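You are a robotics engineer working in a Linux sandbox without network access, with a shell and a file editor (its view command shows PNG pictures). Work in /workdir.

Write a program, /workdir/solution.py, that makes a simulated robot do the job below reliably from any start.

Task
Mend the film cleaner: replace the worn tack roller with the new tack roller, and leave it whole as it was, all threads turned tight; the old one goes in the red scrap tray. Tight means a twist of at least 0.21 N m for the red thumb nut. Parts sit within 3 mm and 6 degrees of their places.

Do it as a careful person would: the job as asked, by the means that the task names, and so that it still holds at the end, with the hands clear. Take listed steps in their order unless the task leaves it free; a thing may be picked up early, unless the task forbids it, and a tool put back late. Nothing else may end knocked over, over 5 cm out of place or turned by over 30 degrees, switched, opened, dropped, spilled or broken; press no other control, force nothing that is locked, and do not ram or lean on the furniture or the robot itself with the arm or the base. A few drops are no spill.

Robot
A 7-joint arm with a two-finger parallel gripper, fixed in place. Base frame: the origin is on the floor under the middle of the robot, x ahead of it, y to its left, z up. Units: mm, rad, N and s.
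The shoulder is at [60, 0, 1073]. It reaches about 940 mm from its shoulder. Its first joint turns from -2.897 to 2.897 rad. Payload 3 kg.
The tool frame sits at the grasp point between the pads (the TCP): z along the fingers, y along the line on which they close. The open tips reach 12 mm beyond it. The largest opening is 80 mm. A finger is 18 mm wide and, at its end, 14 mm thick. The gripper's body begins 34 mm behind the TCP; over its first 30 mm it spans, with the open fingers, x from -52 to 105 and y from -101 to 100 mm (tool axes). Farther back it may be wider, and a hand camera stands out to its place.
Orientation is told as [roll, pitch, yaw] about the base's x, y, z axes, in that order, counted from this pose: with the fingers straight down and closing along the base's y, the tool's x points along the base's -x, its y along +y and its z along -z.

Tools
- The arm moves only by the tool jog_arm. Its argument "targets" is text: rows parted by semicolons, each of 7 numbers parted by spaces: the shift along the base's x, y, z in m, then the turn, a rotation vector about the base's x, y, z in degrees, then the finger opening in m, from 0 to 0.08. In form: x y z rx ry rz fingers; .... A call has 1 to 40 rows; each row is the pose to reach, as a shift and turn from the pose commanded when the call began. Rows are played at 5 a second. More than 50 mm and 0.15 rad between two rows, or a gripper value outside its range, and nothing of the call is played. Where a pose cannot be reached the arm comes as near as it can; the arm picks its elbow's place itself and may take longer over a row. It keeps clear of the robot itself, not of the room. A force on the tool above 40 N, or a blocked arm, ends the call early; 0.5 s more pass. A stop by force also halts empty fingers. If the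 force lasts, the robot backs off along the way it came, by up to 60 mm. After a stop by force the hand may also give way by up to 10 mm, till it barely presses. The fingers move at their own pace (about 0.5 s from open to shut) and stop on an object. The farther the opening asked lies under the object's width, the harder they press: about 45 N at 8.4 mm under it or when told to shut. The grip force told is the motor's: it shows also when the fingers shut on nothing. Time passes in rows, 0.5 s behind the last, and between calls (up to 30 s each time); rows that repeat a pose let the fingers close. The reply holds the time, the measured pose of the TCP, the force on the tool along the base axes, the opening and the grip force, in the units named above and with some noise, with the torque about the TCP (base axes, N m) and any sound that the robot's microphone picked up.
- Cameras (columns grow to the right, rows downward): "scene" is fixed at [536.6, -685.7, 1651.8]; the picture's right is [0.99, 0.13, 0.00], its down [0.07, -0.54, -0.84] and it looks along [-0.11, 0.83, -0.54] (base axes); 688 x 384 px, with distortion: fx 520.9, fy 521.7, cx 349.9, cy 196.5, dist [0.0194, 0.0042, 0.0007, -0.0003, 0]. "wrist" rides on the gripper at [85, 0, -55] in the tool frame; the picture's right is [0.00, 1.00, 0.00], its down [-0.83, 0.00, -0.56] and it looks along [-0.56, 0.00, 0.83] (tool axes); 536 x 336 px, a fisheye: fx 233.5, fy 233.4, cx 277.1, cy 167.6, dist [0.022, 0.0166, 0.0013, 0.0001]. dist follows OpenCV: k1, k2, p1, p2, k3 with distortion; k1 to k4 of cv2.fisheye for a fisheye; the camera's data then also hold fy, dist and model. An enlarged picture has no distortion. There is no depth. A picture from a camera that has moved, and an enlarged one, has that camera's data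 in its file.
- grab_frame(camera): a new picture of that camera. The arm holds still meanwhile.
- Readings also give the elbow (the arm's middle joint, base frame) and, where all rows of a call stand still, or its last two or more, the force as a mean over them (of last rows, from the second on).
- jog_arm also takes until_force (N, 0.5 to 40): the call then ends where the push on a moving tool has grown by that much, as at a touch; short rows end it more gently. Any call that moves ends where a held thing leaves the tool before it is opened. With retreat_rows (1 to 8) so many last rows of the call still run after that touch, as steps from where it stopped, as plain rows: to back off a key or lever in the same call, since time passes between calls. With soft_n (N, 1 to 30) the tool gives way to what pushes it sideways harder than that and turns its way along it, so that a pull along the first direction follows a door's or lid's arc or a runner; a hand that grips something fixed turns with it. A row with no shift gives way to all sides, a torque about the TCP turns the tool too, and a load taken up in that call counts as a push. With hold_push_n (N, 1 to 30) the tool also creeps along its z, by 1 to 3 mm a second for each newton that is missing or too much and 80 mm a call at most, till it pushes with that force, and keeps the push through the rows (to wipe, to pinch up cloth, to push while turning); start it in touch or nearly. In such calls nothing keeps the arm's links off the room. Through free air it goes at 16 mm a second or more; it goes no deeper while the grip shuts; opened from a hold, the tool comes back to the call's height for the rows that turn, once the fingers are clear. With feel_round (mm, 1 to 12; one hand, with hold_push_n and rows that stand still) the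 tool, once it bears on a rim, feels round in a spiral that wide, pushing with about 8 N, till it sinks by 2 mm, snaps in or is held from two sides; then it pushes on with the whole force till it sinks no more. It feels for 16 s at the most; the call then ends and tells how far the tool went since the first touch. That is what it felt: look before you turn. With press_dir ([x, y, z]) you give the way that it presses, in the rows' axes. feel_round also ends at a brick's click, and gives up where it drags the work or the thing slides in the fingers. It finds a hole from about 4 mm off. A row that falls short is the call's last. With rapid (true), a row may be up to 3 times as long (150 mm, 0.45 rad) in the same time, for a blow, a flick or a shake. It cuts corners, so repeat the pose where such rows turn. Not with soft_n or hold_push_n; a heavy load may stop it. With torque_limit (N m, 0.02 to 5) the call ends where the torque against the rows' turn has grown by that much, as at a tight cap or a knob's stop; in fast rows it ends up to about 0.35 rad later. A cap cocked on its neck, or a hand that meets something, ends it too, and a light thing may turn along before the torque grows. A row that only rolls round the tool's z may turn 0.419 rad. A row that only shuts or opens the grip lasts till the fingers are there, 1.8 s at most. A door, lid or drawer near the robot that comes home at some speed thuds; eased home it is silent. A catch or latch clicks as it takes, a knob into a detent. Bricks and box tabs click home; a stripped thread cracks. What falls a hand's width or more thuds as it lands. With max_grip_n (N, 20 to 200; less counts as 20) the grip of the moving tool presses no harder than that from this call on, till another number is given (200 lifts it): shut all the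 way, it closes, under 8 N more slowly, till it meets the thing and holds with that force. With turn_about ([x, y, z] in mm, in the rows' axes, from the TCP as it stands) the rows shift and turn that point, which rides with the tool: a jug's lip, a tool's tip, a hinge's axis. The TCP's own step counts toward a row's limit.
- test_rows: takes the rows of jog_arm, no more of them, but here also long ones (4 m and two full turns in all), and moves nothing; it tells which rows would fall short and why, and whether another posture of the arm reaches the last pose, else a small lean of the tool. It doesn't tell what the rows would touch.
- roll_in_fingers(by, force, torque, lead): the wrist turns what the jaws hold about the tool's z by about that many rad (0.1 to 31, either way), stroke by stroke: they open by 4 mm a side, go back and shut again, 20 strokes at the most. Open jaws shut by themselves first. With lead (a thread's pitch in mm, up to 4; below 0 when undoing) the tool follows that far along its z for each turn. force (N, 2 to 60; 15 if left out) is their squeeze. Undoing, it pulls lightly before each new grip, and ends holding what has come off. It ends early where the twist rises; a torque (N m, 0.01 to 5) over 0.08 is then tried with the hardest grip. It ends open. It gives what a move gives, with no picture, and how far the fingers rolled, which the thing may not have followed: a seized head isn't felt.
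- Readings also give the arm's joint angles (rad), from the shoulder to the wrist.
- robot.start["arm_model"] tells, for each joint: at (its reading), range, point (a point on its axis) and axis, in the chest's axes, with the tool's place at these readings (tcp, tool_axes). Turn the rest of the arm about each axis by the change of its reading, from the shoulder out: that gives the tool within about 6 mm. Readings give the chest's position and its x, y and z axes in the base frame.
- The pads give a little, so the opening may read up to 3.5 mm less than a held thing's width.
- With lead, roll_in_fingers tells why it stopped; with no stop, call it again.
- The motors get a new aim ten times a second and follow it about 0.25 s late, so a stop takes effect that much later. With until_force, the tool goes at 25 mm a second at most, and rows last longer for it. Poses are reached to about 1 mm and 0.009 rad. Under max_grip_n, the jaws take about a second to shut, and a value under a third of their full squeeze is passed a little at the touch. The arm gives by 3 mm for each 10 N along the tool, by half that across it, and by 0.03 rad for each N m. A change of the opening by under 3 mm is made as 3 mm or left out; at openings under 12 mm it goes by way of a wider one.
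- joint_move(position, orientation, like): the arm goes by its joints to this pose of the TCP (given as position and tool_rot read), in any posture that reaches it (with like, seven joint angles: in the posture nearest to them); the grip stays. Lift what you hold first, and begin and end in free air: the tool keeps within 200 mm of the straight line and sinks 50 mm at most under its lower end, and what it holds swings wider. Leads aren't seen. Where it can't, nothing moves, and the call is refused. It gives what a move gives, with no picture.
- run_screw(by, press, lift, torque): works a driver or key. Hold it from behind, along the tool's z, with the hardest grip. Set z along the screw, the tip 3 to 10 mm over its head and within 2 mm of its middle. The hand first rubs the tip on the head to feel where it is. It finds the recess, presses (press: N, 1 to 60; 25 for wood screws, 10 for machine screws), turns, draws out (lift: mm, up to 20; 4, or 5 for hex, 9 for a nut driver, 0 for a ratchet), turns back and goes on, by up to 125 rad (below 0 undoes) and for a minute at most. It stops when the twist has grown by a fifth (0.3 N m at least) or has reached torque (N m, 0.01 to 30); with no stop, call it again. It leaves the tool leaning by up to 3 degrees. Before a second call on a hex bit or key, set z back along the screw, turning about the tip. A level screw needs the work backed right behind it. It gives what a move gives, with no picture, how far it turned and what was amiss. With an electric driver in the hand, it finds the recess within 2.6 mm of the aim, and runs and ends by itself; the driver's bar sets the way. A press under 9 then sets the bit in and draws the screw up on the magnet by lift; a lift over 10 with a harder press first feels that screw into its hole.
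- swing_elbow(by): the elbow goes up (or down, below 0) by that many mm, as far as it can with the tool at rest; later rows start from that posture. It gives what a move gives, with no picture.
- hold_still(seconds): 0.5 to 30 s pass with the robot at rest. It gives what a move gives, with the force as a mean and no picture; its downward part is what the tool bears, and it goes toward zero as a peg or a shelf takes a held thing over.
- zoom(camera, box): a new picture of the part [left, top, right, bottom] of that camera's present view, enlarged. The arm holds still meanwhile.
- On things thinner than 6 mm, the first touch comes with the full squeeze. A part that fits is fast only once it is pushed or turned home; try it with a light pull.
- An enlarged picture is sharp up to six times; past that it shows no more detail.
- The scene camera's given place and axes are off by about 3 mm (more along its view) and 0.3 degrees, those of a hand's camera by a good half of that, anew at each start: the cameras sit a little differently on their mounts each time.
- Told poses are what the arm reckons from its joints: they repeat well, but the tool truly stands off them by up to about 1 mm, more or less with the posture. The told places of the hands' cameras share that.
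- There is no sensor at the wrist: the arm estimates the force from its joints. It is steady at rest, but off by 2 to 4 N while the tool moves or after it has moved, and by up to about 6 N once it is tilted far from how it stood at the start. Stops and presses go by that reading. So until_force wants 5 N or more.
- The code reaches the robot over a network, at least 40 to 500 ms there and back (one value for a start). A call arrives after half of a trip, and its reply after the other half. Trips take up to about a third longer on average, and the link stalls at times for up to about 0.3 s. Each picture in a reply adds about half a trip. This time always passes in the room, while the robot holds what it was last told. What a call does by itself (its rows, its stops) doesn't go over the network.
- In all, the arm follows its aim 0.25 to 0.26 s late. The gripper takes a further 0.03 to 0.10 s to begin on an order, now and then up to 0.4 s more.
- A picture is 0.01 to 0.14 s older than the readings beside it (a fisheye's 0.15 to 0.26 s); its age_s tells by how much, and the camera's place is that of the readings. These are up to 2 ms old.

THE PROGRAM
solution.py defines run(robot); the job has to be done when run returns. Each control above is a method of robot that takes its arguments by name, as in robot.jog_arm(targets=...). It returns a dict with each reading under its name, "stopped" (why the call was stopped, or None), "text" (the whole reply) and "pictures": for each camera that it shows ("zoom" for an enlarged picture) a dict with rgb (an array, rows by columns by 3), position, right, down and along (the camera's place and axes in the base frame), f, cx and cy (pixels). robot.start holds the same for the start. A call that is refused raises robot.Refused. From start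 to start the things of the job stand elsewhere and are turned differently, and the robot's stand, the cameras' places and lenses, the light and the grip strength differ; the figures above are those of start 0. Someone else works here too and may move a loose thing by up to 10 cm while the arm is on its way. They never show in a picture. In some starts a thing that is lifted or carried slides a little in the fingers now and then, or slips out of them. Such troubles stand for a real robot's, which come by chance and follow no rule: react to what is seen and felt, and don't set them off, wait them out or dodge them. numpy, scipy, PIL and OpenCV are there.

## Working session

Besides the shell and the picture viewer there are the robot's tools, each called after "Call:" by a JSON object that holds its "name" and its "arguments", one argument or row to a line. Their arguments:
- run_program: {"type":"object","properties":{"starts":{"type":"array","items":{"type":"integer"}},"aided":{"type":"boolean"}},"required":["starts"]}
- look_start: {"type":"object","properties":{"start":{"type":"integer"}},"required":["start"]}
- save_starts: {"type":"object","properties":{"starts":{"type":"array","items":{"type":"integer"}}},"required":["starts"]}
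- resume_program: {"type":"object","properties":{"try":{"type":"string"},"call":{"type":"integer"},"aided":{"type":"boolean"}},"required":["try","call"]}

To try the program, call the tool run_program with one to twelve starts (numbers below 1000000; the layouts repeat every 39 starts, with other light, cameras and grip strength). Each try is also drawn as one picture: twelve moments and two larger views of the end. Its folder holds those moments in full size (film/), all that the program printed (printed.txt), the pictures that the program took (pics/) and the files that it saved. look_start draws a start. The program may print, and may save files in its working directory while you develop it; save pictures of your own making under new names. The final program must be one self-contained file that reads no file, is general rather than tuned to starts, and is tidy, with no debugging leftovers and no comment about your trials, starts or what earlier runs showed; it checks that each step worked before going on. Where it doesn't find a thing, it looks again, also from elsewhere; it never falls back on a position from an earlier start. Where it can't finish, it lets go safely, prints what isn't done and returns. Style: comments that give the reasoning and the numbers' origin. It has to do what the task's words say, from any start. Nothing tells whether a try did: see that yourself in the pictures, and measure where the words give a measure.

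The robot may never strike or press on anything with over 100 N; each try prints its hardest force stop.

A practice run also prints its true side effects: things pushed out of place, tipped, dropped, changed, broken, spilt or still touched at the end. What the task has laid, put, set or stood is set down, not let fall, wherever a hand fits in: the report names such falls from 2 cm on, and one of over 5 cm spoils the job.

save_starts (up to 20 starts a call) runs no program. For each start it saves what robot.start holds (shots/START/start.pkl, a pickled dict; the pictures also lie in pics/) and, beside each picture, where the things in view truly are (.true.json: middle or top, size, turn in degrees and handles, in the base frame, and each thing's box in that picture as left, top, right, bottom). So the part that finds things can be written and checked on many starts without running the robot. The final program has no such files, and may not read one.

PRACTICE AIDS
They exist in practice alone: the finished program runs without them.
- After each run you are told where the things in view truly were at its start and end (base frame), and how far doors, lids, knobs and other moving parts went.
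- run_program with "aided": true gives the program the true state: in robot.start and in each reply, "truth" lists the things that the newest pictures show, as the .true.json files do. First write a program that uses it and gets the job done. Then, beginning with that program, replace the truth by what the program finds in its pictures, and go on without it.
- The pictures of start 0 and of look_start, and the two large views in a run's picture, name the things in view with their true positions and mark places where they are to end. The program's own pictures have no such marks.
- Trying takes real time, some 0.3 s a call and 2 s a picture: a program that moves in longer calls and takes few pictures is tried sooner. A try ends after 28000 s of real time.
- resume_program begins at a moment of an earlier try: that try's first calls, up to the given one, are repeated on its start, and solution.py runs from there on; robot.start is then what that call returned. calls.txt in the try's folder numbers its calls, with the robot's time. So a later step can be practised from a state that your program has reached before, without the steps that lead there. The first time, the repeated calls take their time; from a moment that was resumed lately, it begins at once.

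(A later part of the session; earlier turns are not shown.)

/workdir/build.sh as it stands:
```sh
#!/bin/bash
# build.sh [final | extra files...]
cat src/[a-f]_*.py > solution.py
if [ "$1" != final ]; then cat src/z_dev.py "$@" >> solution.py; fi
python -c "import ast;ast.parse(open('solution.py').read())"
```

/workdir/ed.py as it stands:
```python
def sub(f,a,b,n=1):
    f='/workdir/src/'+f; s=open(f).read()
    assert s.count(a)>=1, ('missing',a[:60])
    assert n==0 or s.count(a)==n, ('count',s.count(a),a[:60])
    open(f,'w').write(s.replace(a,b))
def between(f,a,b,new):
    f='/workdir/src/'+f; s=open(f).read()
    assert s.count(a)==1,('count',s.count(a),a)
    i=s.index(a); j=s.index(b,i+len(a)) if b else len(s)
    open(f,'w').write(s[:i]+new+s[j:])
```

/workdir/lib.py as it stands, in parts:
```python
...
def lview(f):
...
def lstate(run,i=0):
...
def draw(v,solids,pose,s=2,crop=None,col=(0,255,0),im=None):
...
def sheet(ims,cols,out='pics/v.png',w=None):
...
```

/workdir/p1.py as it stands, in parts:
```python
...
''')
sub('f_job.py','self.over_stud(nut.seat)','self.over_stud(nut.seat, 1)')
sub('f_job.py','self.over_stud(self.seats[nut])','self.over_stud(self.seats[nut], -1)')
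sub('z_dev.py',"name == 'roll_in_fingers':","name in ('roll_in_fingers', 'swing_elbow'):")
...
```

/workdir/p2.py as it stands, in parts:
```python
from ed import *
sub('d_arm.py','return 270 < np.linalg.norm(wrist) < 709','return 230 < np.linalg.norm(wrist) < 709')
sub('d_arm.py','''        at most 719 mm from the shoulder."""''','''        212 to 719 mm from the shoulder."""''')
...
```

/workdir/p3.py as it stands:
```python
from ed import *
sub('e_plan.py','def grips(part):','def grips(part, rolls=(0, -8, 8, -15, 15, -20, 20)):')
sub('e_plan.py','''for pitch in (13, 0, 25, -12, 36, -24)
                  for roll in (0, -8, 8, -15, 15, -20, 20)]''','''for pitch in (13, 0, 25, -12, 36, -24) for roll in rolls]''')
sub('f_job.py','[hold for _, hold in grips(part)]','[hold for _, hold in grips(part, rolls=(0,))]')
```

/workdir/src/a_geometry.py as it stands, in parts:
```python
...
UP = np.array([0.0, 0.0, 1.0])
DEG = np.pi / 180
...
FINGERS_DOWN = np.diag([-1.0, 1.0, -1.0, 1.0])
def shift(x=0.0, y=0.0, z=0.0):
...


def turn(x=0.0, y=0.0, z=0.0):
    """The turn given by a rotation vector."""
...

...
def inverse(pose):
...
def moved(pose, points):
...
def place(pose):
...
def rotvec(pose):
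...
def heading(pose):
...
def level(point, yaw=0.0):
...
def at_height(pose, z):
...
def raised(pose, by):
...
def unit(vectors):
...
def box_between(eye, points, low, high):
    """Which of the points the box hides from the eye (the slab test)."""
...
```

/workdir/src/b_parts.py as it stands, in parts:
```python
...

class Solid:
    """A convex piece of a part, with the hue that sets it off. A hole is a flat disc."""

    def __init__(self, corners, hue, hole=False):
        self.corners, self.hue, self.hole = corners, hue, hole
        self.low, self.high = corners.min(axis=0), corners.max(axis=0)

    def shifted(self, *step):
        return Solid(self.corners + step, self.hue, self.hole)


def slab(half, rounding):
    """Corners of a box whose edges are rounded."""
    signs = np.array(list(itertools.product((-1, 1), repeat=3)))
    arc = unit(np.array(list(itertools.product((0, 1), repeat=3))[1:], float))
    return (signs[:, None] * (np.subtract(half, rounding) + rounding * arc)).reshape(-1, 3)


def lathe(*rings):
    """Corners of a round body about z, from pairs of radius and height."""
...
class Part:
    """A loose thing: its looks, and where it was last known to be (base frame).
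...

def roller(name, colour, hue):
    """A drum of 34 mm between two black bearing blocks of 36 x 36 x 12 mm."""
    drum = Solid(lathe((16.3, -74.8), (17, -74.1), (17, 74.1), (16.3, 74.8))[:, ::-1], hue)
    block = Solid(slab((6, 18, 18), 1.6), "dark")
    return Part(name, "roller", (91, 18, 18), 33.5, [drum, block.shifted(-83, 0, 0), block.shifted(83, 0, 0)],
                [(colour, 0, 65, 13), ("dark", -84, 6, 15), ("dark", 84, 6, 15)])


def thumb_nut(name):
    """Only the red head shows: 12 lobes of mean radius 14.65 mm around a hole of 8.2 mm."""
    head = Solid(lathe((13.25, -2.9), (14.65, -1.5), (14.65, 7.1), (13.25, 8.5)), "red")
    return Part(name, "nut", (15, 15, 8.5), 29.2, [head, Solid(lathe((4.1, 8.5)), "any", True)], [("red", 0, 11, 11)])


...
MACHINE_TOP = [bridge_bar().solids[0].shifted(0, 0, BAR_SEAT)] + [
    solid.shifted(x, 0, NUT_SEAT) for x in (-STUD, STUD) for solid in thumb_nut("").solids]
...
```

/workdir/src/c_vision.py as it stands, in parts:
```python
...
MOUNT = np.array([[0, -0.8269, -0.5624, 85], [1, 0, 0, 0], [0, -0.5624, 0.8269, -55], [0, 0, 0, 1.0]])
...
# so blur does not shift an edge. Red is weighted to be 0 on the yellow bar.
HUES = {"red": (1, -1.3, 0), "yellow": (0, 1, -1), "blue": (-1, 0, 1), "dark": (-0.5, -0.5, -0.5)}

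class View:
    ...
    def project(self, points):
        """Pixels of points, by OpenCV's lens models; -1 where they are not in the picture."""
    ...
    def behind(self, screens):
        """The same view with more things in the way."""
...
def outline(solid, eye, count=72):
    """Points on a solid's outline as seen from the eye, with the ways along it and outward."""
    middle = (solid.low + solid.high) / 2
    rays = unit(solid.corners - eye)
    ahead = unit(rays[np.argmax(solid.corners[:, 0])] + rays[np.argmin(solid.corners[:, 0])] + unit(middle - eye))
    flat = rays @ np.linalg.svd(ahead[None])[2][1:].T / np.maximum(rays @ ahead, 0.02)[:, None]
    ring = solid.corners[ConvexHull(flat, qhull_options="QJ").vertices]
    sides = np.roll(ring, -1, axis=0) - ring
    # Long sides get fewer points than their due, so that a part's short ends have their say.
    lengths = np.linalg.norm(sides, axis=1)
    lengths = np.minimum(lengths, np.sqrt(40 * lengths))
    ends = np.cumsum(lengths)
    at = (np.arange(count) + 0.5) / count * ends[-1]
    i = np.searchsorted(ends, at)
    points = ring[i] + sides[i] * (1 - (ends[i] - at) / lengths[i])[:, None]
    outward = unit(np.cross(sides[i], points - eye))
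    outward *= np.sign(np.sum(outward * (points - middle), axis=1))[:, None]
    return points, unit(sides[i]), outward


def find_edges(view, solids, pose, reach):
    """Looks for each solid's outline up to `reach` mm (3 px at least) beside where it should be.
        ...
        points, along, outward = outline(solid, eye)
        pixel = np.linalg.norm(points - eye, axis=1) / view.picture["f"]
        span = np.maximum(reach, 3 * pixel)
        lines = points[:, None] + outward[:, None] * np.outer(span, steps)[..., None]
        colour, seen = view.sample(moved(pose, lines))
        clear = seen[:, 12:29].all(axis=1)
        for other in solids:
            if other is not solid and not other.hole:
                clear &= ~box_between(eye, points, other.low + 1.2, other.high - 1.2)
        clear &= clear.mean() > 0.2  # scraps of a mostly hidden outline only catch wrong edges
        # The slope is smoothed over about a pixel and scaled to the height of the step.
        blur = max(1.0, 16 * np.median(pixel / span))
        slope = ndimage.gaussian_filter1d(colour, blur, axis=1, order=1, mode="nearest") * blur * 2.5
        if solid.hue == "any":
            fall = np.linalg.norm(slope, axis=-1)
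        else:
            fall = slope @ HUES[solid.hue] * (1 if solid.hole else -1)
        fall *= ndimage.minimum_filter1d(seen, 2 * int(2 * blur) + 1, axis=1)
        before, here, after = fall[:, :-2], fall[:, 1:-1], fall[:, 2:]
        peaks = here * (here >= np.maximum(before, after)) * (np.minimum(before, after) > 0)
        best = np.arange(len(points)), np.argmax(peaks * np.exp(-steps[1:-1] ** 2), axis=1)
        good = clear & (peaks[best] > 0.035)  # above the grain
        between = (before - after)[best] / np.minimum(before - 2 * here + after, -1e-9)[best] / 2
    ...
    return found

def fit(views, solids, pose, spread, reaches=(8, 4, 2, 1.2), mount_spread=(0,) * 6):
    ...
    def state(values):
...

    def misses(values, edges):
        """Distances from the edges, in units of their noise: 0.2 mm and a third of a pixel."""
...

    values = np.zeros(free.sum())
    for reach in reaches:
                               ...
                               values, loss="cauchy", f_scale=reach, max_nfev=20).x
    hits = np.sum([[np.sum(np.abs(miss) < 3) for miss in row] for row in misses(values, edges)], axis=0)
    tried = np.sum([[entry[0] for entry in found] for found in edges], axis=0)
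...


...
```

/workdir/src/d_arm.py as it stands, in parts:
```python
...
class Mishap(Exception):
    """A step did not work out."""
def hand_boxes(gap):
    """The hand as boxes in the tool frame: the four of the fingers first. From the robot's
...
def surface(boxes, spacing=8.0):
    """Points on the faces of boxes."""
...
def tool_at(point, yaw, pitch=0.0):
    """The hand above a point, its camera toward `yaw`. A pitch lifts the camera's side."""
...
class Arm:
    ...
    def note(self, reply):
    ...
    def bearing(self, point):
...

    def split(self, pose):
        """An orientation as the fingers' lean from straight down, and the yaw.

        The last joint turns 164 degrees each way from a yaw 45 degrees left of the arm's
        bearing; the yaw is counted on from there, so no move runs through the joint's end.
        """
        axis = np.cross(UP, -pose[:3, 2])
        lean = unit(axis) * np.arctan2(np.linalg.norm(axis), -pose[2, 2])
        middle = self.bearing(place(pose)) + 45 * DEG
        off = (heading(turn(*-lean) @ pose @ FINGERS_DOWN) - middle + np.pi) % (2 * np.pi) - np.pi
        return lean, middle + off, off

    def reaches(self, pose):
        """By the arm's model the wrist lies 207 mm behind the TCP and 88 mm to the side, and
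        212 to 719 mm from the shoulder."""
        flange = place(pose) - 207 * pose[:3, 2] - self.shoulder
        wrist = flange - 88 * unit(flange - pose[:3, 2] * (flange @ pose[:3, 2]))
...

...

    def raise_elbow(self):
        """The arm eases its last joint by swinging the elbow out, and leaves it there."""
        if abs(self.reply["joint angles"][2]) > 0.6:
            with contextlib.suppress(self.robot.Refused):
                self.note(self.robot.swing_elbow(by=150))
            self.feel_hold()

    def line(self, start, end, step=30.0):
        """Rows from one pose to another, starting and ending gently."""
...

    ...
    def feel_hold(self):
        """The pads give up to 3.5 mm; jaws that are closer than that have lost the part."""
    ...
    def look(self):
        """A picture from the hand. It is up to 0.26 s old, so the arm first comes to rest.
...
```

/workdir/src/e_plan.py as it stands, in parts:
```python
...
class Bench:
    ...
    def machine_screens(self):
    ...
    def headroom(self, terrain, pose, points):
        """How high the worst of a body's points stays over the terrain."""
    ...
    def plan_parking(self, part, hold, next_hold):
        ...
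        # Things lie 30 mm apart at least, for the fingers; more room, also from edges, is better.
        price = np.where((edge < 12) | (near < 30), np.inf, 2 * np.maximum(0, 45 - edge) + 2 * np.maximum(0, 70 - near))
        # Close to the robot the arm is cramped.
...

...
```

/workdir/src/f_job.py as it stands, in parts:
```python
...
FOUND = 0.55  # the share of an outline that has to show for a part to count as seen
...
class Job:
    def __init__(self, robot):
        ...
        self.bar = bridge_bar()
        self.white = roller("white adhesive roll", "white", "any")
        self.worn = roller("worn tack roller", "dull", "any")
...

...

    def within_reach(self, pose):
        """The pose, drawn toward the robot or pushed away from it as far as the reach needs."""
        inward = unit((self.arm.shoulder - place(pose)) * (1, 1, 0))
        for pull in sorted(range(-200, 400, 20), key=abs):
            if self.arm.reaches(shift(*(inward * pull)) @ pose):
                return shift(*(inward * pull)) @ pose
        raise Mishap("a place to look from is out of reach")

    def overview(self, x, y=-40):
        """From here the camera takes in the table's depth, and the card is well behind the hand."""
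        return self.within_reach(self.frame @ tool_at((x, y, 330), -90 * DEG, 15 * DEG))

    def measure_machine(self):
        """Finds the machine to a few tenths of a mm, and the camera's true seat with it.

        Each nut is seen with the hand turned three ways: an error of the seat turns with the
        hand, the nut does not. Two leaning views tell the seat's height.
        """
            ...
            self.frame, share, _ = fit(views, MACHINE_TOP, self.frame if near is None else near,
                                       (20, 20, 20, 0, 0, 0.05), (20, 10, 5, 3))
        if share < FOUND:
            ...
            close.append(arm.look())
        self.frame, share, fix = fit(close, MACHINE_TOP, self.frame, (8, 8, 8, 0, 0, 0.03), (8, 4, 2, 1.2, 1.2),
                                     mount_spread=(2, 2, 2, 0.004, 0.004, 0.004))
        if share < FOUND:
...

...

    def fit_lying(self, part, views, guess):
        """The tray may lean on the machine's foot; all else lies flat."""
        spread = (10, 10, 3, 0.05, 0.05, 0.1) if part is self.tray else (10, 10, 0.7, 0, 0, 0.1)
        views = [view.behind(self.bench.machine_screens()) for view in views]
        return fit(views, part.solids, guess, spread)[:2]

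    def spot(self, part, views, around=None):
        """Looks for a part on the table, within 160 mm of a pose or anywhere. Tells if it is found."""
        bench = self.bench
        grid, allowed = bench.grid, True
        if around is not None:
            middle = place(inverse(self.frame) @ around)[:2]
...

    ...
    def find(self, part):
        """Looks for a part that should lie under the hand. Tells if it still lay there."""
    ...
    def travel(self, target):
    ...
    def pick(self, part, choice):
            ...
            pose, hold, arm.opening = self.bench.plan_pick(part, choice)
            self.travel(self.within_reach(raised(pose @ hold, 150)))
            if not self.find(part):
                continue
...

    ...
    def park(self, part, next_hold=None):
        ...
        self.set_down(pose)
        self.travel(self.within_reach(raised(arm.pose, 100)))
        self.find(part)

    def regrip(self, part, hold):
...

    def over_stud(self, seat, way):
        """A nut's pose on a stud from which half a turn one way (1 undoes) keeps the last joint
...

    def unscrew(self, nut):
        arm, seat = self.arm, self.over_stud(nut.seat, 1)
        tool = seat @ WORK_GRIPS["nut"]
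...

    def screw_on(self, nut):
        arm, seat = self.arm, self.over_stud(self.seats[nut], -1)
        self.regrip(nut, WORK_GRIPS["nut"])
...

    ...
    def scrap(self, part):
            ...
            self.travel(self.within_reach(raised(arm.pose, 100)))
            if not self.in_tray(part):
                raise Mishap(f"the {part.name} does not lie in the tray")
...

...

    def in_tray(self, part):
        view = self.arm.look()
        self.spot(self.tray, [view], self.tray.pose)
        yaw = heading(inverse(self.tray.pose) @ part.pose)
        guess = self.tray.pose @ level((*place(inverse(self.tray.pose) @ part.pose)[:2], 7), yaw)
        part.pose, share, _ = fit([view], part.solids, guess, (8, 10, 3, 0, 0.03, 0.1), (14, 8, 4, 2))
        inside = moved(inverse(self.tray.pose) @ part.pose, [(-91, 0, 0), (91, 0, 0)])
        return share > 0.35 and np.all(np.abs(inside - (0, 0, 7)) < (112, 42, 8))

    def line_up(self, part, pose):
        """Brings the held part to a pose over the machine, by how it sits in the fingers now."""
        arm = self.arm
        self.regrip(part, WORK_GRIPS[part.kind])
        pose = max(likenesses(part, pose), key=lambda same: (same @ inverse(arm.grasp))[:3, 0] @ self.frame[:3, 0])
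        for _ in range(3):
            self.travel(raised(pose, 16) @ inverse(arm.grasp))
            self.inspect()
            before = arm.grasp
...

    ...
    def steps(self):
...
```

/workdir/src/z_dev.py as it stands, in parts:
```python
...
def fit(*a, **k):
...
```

View /workdir/pics/v.png

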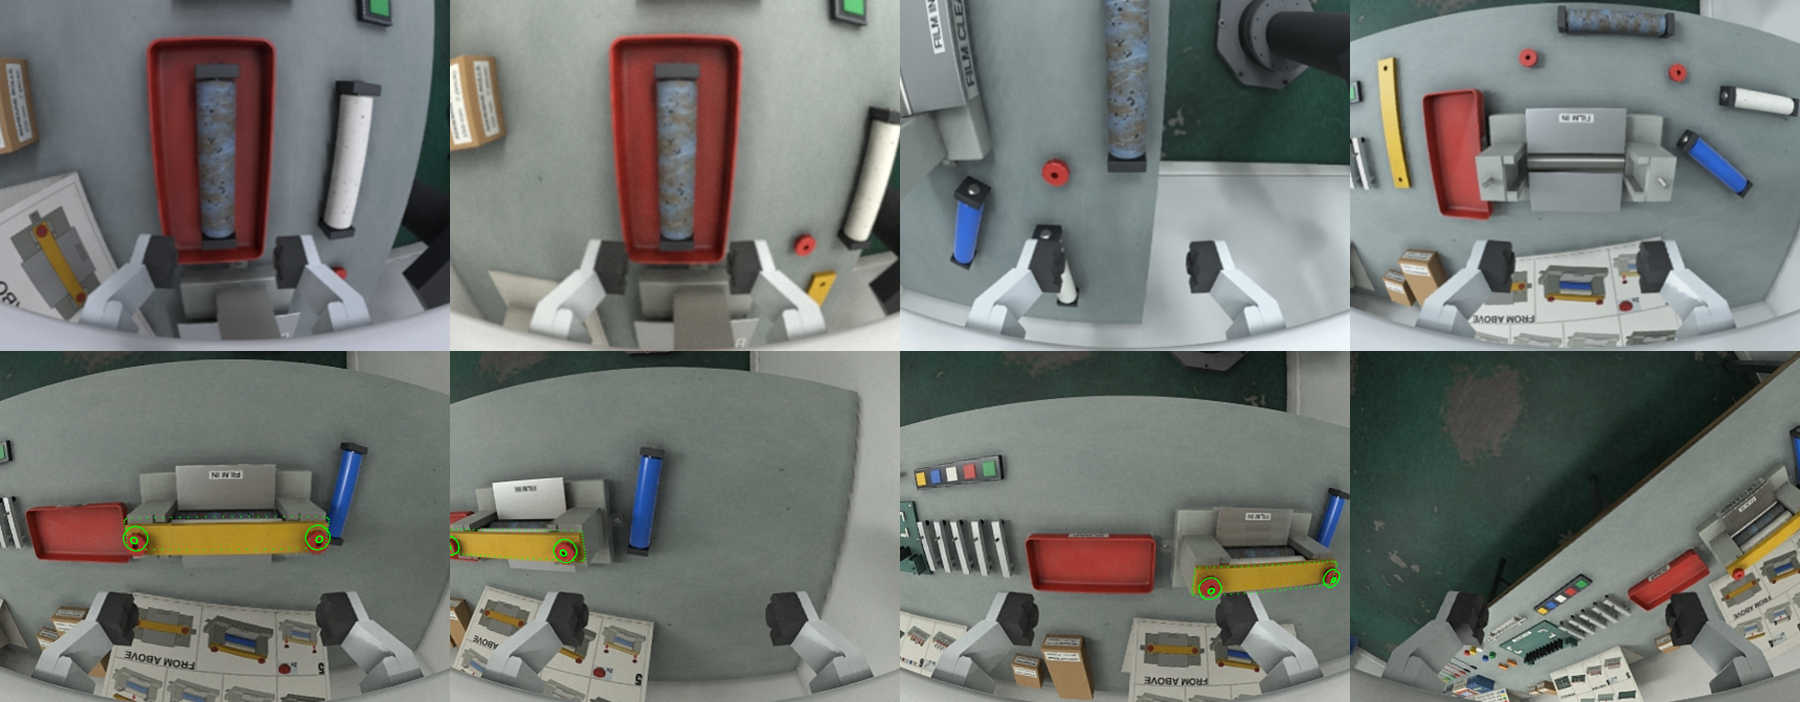

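```bash
cd /workdir; cat >> lib.py <<'E'
def shares(views,solids,pose,reach=1.2):
    out=[]
    for v in views:
        row=[]
        for n,pts,nor,pix in find_edges(v,solids,pose,reach):
            m=np.sum(moved(inverse(v.pose)@pose,pts)*nor,axis=1)/np.hypot(0.2,0.35*pix)
            row.append('%d/%d/%d'%((np.abs(m)<3).sum(),len(m),n))
        out.append(row)
    return out
def drawe(v,solids,pose,reach,s=4,crop=None):
    im=draw(v,solids,pose,s,col=(0,255,255))
    for n,pts,nor,pix in find_edges(v,solids,pose,reach):
        c=moved(inverse(v.pose)@pose,pts); c=c-nor*np.sum(c*nor,axis=1)[:,None]
        for q in v.project(moved(v.pose,c)):
            if q[0]>=0: cv2.circle(im,tuple(np.round(((q+.5)*s-.5)*16).astype(int)),24,(255,0,255),-1,cv2.LINE_AA,4)
    if crop is None:
        q=v.project(moved(pose,np.vstack([x.corners for x in solids]))); q=q[q[:,0]>=0]
        crop=[max(int(a),0) for a in (*(q.min(0)-12),*(q.max(0)+12))]
    return im[crop[1]*s:crop[3]*s,crop[0]*s:crop[2]*s]
E
cat > m3.py <<'E'
from lib import *
vs=[lview(f'runs/022_start31/v{n:04d}.pkl') for n in (7,10,13)]
F=vs[-1][1]['frame']; V=[v for v,_ in vs]
T=level((647,456,740),-45*DEG)
for g in (F,T):
    p,s,_=fit(V,MACHINE_TOP,g,(20,20,20,0,0,0.05),(20,10,5,3)); print(place(p),heading(p)/DEG,s,shares(V,MACHINE_TOP,p,3))
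p2,s,_=fit(V,MACHINE_TOP,T,(20,20,20,0,0,0.05),(3,2)); print(place(p2),s,shares(V,MACHINE_TOP,p2,3))
sheet([drawe(v,MACHINE_TOP,p,3) for v in V]+[drawe(v,MACHINE_TOP,T,20) for v in V],2)
E
python m3.py
```

```text
[647.69 454.96 745.19] -44.83130829486937 0.4880952380952381 [['53/53/53', '72/72/72', '72/72/72', '62/72/72', '72/72/72'], ['14/61/61', '43/72/72', '49/72/72', '38/67/72', '47/72/72'], ['14/54/54', '22/72/72', '34/72/72', '26/50/51', '29/72/72']]
[647.7  454.96 745.18] -44.831610894144234 0.4880952380952381 [['53/53/53', '72/72/72', '72/72/72', '62/72/72', '72/72/72'], ['14/61/61', '43/72/72', '49/72/72', '38/67/72', '47/72/72'], ['14/54/54', '22/72/72', '34/72/72', '27/50/51', '29/72/72']]
[647.61 454.73 744.64] 0.49404761904761907 [['52/53/53', '72/72/72', '72/72/72', '59/72/72', '72/72/72'], ['14/61/61', '24/72/72', '34/72/72', '36/66/72', '39/72/72'], ['16/54/54', '32/72/72', '34/71/72', '26/50/51', '32/72/72']]
```

View /workdir/pics/v.png

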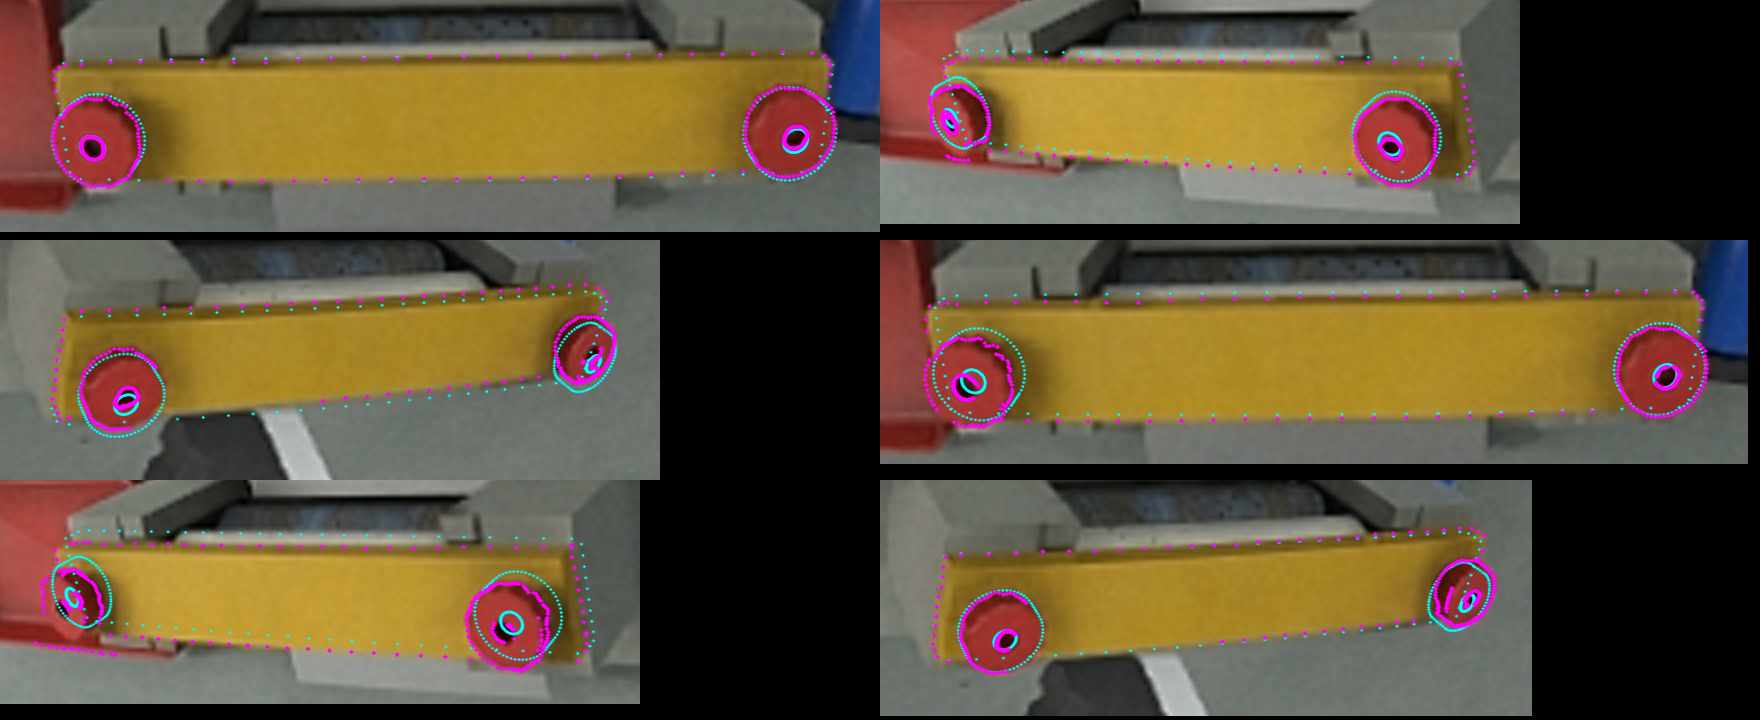

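```bash
cd /workdir; cat > m3.py <<'E'
from lib import *
vs=[lview(f'runs/022_start31/v{n:04d}.pkl') for n in (7,10,13)]
F=vs[-1][1]['frame']; V=[v for v,_ in vs]
p,s,fix=fit(V,MACHINE_TOP,F,(20,20,20,0,0,0.05),(20,10,5,3),(2,2,2,.004,.004,.004)); print(place(p),heading(p)/DEG,s,place(fix),rotvec(fix)/DEG)
for r in sorted(glob.glob('runs/021_start*')):
    m=inverse(MOUNT)@lstate(r)['mount']; print(r[-8:],place(m),rotvec(m)/DEG)
E
python m3.py
cat > m4.py <<'E'
from lib import *
ims=[]
HUES['anti']=(-1,1.3,0); HUES['white']=(.5,.5,.5)
for run,n,p,hue in (('022_start0',144,(291,26,22),'anti'),('022_start52',151,(292,28,22),'anti'),('022_start27',159,(-61,-225,18),'any'),('022_start27',159,(-61,-225,18),'dark'),('021_start0',195,(315,-120,18),'any'),('021_start0',195,(315,-120,18),'dark'),('021_start0',149,(150,-209.5,18),'any'),('021_start0',149,(150,-209.5,18),'white')):
    v,d=lview(f'runs/{run}/v{n:04d}.pkl'); R=roller('r','white',hue)
    if hue=='anti':
        for s in R.solids: s.hue=hue
    P,s,_=fit([v],R.solids,d['frame']@shift(*p)@shift(2,2,0),(10,10,.7,0,0,.1)); print(hue,place(inverse(d['frame'])@P)-p,s,shares([v],R.solids,P))
    im=drawe(v,R.solids,P,1.2,3)
    ims.append(np.rot90(im) if im.shape[0]>im.shape[1] else im)
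sheet([np.ascontiguousarray(i) for i in ims],2)
E
python m4.py
```

```text
[648.71 455.76 745.32] -45.170567679843316 0.8615384615384616 [-0.43  0.61 -0.18] [-0.18  0.11  0.65]
1_start0 [ 1.6   1.35 -0.1 ] [ 0.17 -0.38 -0.12]
1_start2 [ 1.37 -0.75 -0.26] [ 0.05 -0.12 -0.15]
_start22 [-0.23 -0.04  1.31] [ 0.31 -0.06 -0.09]
_start27 [ 1.26 -0.83 -0.53] [ 0.08 -0.29 -0.17]
_start31 [ 0.8  -1.93  4.96] [-0.24 -0.22  0.46]
1_start4 [ 0.12 -0.9   0.5 ] [-0.13 -0.45  0.05]
_start47 [ 0.4  -0.12  0.13] [-0.03 -0.15 -0.04]
_start52 [ 0.24 -0.76  2.02] [-0.07 -0.25 -0.3 ]
1_start7 [-0.37  0.22 -0.12] [ 0.07 -0.03 -0.04]
_start76 [ 1.03 -0.73 -1.2 ] [-0.09 -0.1   0.01]
anti [1.76 1.09 1.35] 0.8888888888888888 [['64/72/72', '43/48/48', '67/71/72']]
anti [0.29 1.85 1.83] 0.9583333333333334 [['70/72/72', '50/50/50', '69/71/72']]
any [ 0.36  0.15 -0.15] 0.8055555555555556 [['58/71/72', '48/48/48', '61/72/72']]
dark [0.41 0.49 0.28] 0.2222222222222222 [['15/63/72', '48/48/48', '60/72/72']]
any [ 0.17  0.04 -0.22] 0.625 [['64/71/72', '51/51/51', '46/72/72']]
dark [ 0.15  0.05 -0.17] 0.4583333333333333 [['33/52/72', '51/51/51', '45/72/72']]
any [0.34 0.29 0.06] 0.5416666666666666 [['72/72/72', '40/43/50', '41/72/72']]
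white [0.34 0.29 0.06] 0.5416666666666666 [['72/72/72', '40/43/50', '41/72/72']]
```

View /workdir/pics/v.png

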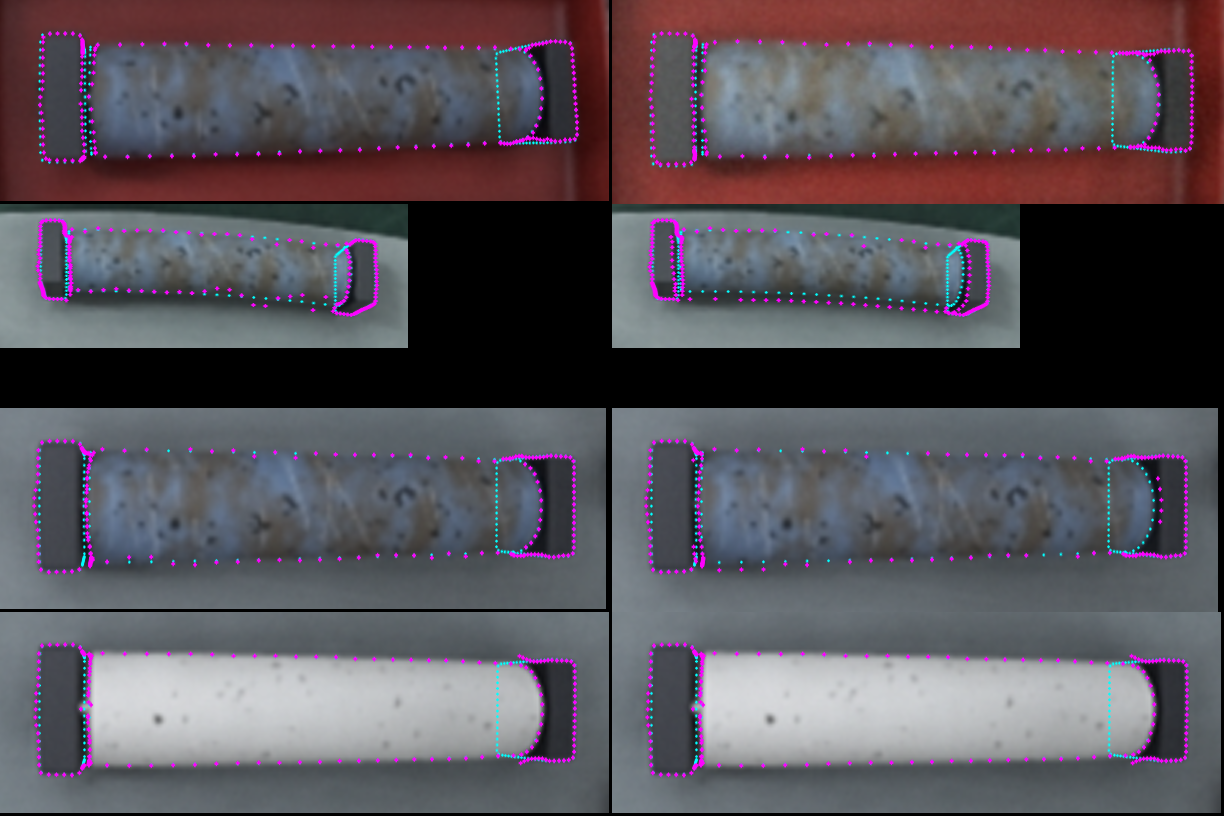

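```bash
cd /workdir; cat > p4.py <<'E'
from ed import *
between('b_parts.py','class Solid:','def slab(','''class Solid:
    """A convex piece of a part, with the hue that sets it off. A hole is a flat disc.

    `cover` is a box inside it: what lies behind that is hidden for sure.
    """

    def __init__(self, corners, hue, hole=False):
        self.corners, self.hue, self.hole = corners, hue, hole
        self.middle = (corners.min(axis=0) + corners.max(axis=0)) / 2
        self.cover = corners.min(axis=0) + 1.2, corners.max(axis=0) - 1.2

    def shifted(self, *step):
        return Solid(self.corners + step, self.hue, self.hole)


''')
between('b_parts.py','def roller(','def thumb_nut(','''def roller(name, colour, hue, block_hue="dark"):
    """A drum of 34 mm between two black bearing blocks of 36 x 36 x 12 mm."""
    drum = Solid(lathe((16.3, -74.8), (17, -74.1), (17, 74.1), (16.3, 74.8))[:, ::-1], hue)
    # The gaps at the drum's ends are as black as the blocks: no edge of a block shows there.
    drum.cover = (-79, -15.8, -15.8), (79, 15.8, 15.8)
    block = Solid(slab((6, 18, 18), 1.6), block_hue)
    return Part(name, "roller", (91, 18, 18), 33.5, [drum, block.shifted(-83, 0, 0), block.shifted(83, 0, 0)],
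                [(colour, 0, 65, 13), ("dark", -84, 6, 15), ("dark", 84, 6, 15)])


''')
sub('c_vision.py','''    middle = (solid.low + solid.high) / 2
''','''    middle = solid.middle
''')
sub('c_vision.py','box_between(eye, points, other.low + 1.2, other.high - 1.2)','box_between(eye, points, *other.cover)')
sub('c_vision.py','''HUES = {"red": (1, -1.3, 0), "yellow": (0, 1, -1), "blue": (-1, 0, 1), "dark": (-0.5, -0.5, -0.5)}''','''HUES = {"red": (1, -1.3, 0), "not red": (-1, 1.3, 0), "yellow": (0, 1, -1), "blue": (-1, 0, 1),
        "dark": (-0.5, -0.5, -0.5), "white": (0.5, 0.5, 0.5)}''')
sub('c_vision.py','np.argmax(peaks * np.exp(-steps[1:-1] ** 2), axis=1)','np.argmax(np.minimum(peaks, 0.3) * np.exp(-steps[1:-1] ** 2), axis=1)')
between('c_vision.py','    values = np.zeros(free.sum())','    hits = np.sum(','''    def residuals(values, edges, scale):
        """Far misses count less (Cauchy). Neighbouring points err alike, so the spread counts thrice."""
        miss = np.concatenate([*itertools.chain(*misses(values, edges))]) / scale
        return np.r_[np.sign(miss) * scale * np.sqrt(np.log1p(miss ** 2)), np.sqrt(3) * values]

    values = np.zeros(free.sum())
    for reach in reaches:
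        part, fix = state(values)
        edges = []
        for view in map(copy.copy, views):
            view.pose = view.pose @ fix
            edges.append(find_edges(view, solids, part, reach))
        values = least_squares(residuals, values, args=(edges, reach), method="lm", max_nfev=150).x
''')
between('d_arm.py','    def split(self, pose):','    def reaches(','''    def split(self, pose):
        """An orientation as the fingers' lean from straight down, the yaw, and the wrist's twist.

        The last joint turns 164 degrees each way from a yaw 45 degrees left of the arm's
        bearing; the yaw is counted on from there, so no move runs through the joint's end.
        """
        axis = np.cross(UP, -pose[:3, 2])
        lean = unit(axis) * np.arctan2(np.linalg.norm(axis), -pose[2, 2])
        middle = self.bearing(place(pose)) + 45 * DEG
        # With the elbow swung out the hand turns even farther; the joint's reading tells which way.
        as_now = np.allclose(pose[:3, :3], self.pose[:3, :3], atol=0.15)
        about = -45 * DEG - self.reply["joint angles"][6] if as_now else 0.0
        twist = (heading(turn(*-lean) @ pose @ FINGERS_DOWN) - middle - about + np.pi) % (2 * np.pi) - np.pi + about
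        return lean, middle + twist, twist

''')
between('d_arm.py','    def raise_elbow(self):','    def line(','''    def raise_elbow(self):
        """The arm eases its last joint by swinging the elbow out, and may leave it there."""
        if abs(self.reply["joint angles"][2]) > 0.7 and self.twist(self.pose) < 120 * DEG:
            with contextlib.suppress(self.robot.Refused):
                self.note(self.robot.swing_elbow(by=100))
            self.feel_hold()

''')
between('f_job.py','    def over_stud(','    def unscrew(','''    def over_stud(self, seat):
        """A nut's pose on a stud for which the wrist is in the middle of its range."""
        return level(place(seat), self.arm.bearing(place(seat)) - 135 * DEG)

''')
sub('f_job.py','self.over_stud(nut.seat, 1)','self.over_stud(nut.seat)')
sub('f_job.py','self.over_stud(self.seats[nut], -1)','self.over_stud(self.seats[nut])')
sub('f_job.py','roller("white adhesive roll", "white", "any")','roller("white adhesive roll", "white", "any")')
between('f_job.py','    def within_reach(','    def overview(','''    def within_reach(self, pose):
        """The pose, drawn toward the robot or pushed away from it as far as reach and room need."""
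        arm, bench = self.arm, self.bench
        inward = unit((arm.shoulder - place(pose)) * (1, 1, 0))
        terrain, hand = bench and bench.terrain(12), surface(hand_boxes(80), 12)
        for pull in sorted(range(-200, 400, 20), key=abs):
            near = shift(*(inward * pull)) @ pose
            if arm.reaches(near) and (bench is None or bench.headroom(terrain, near, hand) > 5):
                return near
        raise Mishap("a place to look from is out of reach")

    def hover(self, part, tool):
        """Goes to where the camera has a lying part in the middle of its picture, turned as `tool`."""
        point = place(at_height(part.pose, self.frame[2, 3] + 175))
        self.travel(self.within_reach(tool_at(point, self.arm.split(tool)[1] - np.pi, 20 * DEG)))

''')
sub('f_job.py','''                                       (20, 20, 20, 0, 0, 0.05), (20, 10, 5, 3))''','''                                       (20, 20, 20, 0, 0, 0.05), (20, 10, 5, 3), (0, 0, 0, 0.005, 0.005, 0.005))''')
sub('f_job.py','''(8, 8, 8, 0, 0, 0.03), (8, 4, 2, 1.2, 1.2),
                                     mount_spread=(2, 2, 2, 0.004, 0.004, 0.004))''','''(8, 8, 8, 0, 0, 0.03), (8, 6, 4, 2, 1.2, 1.2),
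                                     mount_spread=(3, 3, 4, 0.006, 0.006, 0.006))''')
between('f_job.py','    def fit_lying(','    def spot(','''    def fit_lying(self, part, views, guess):
        """The tray may lean on the machine's foot; all else lies flat. Wide reaches can catch
        the table's edge or a shadow, so narrow ones come first."""
        spread = (10, 10, 3, 0.05, 0.05, 0.1) if part is self.tray else (10, 10, 1, 0, 0, 0.1)
        views = [view.behind(self.bench.machine_screens()) for view in views]
        narrow = fit(views, part.solids, guess, spread, (4, 3, 2, 1.2))[:2]
        if narrow[1] > 0.8:
            return narrow
        return max(narrow, fit(views, part.solids, guess, spread, (9, 6, 4, 2, 1.2))[:2], key=lambda found: found[1])

''')
sub('f_job.py','''            self.travel(self.within_reach(raised(pose @ hold, 150)))
''','''            self.hover(part, pose @ hold)
''')
sub('f_job.py','''        self.travel(self.within_reach(raised(arm.pose, 100)))
        self.find(part)
''','''        self.hover(part, arm.pose)
        self.find(part)
''')
sub('f_job.py','''            self.travel(self.within_reach(raised(arm.pose, 100)))
            if not self.in_tray(part):''','''            if not self.in_tray(part):''')
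between('f_job.py','    def in_tray(','    def line_up(','''    def in_tray(self, part):
        """Whether a roller lies flat on the tray's floor, where its edges show against the red."""
        self.hover(self.tray, self.arm.pose)
        view = self.arm.look()
        self.spot(self.tray, [view], self.tray.pose)
        was = inverse(self.tray.pose) @ part.pose
        solids = roller("", "", "not red", "not red").solids
        for x, y, yaw in ((*place(was)[:2], heading(was)), (0, 0, 0), (0, -22, 0), (0, 22, 0), (0, 0, 0.2), (0, 0, -0.2)):
            guess = self.tray.pose @ level((x, y, 7), yaw)
            pose, share, _ = fit([view], solids, guess, (10, 10, 2, 0, 0, 0.1), (12, 8, 4, 2))
            ends_at = moved(inverse(self.tray.pose) @ pose, [(-89, 0, 0), (89, 0, 0)])
            if share > FOUND and np.all(np.abs(ends_at - (0, 0, 7)) < (112, 42, 6)):
                part.pose = pose
                return True
        return False

''')
sub('e_plan.py','2 * np.maximum(0, 45 - edge) + 2 * np.maximum(0, 70 - near))','4 * np.maximum(0, 45 - edge) + 2 * np.maximum(0, 70 - near))')
E
python p4.py
cat > m5.py <<'E'
# regression of fits on saved views
from lib import *
import time
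for run in sorted(glob.glob('runs/022_start*')):
    fs=sorted(glob.glob(run+'/v*.pkl')); 
    try: s=lstate(run)
    except: continue
    fs=[f for f in fs if int(f[-8:-4])<=s['n']][-11:]; V=[lview(f) for f in fs]; t=time.time()
    F,sh,_=fit([v for v,_ in V[:3]],MACHINE_TOP,V[2][1]['frame'],(20,20,20,0,0,0.05),(20,10,5,3),(0,0,0,.005,.005,.005))
    G,sh2,fix=fit([v for v,_ in V[3:]],MACHINE_TOP,F,(8,8,8,0,0,.03),(8,6,4,2,1.2,1.2),(3,3,4,.006,.006,.006))
    print(run[-8:],round(sh,2),round(sh2,2),place(G),place(G)-place(s['frame']),place(fix),rotvec(fix)/DEG,round(time.time()-t,1))
E
python m5.py; python m4.py
```

```text
2_start0 0.9 0.89 [470.16 491.31 739.65] [-0.   -0.    0.01] [ 1.72  1.81 -0.75] [ 0.22 -0.41 -0.09] 0.9
2_start2 0.91 0.94 [505.44 597.73 739.28] [ 0.  0. -0.] [ 1.42 -0.57 -0.18] [ 0.24 -0.18 -0.12] 0.9
_start22 0.94 0.94 [580.17 115.01 740.36] [ 0. -0. -0.] [-0.16  0.25  0.96] [ 0.4  -0.09 -0.04] 0.9
_start27 0.96 0.96 [540.92 561.76 739.7 ] [0. 0. 0.] [ 0.82 -0.7  -0.45] [ 0.09 -0.09 -0.09] 0.9
_start47 0.92 0.94 [576.94 384.39 739.25] [ 0.  0. -0.] [0.38 0.04 0.19] [ 0.04 -0.15 -0.04] 0.9
_start52 0.88 0.92 [470.34 492.01 741.41] [ 0.    0.   -0.02] [ 0.49 -0.56  1.81] [-0.11 -0.35 -0.22] 0.9
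2_start7 0.87 0.89 [540.35 491.92 739.93] [-0.    0.    0.01] [-0.52  0.46 -0.44] [ 0.15  0.03 -0.03] 1.0
anti [1.06 0.94 0.47] 0.8958333333333334 [['72/72/72', '43/48/48', '44/44/44']]
anti [-0.18  1.84  1.18] 1.0 [['72/72/72', '50/50/50', '34/34/34']]
any [ 0.49  0.2  -0.  ] 0.8055555555555556 [['58/71/72', '45/45/45', '44/44/44']]
dark [0.56 0.53 0.41] 0.20833333333333334 [['15/63/72', '45/45/45', '44/44/44']]
any [0.59 0.05 0.2 ] 0.8857142857142857 [['64/72/72', '51/51/51', '31/31/35']]
dark [0.66 0.08 0.27] 0.4583333333333333 [['34/57/72', '51/51/51', '32/32/35']]
any [0.52 0.28 0.24] 0.8 [['72/72/72', '40/43/50', '35/35/35']]
white [0.52 0.28 0.24] 0.8 [['72/72/72', '40/43/50', '35/35/35']]
```

```bash
cd /workdir; python - <<'E'
from ed import *
sub('c_vision.py','''"dark": (-0.5, -0.5, -0.5), "white": (0.5, 0.5, 0.5)}''','''"dark": (-0.5, -0.5, -0.5)}''')
E
./build.sh
```

```text
(no output)
```

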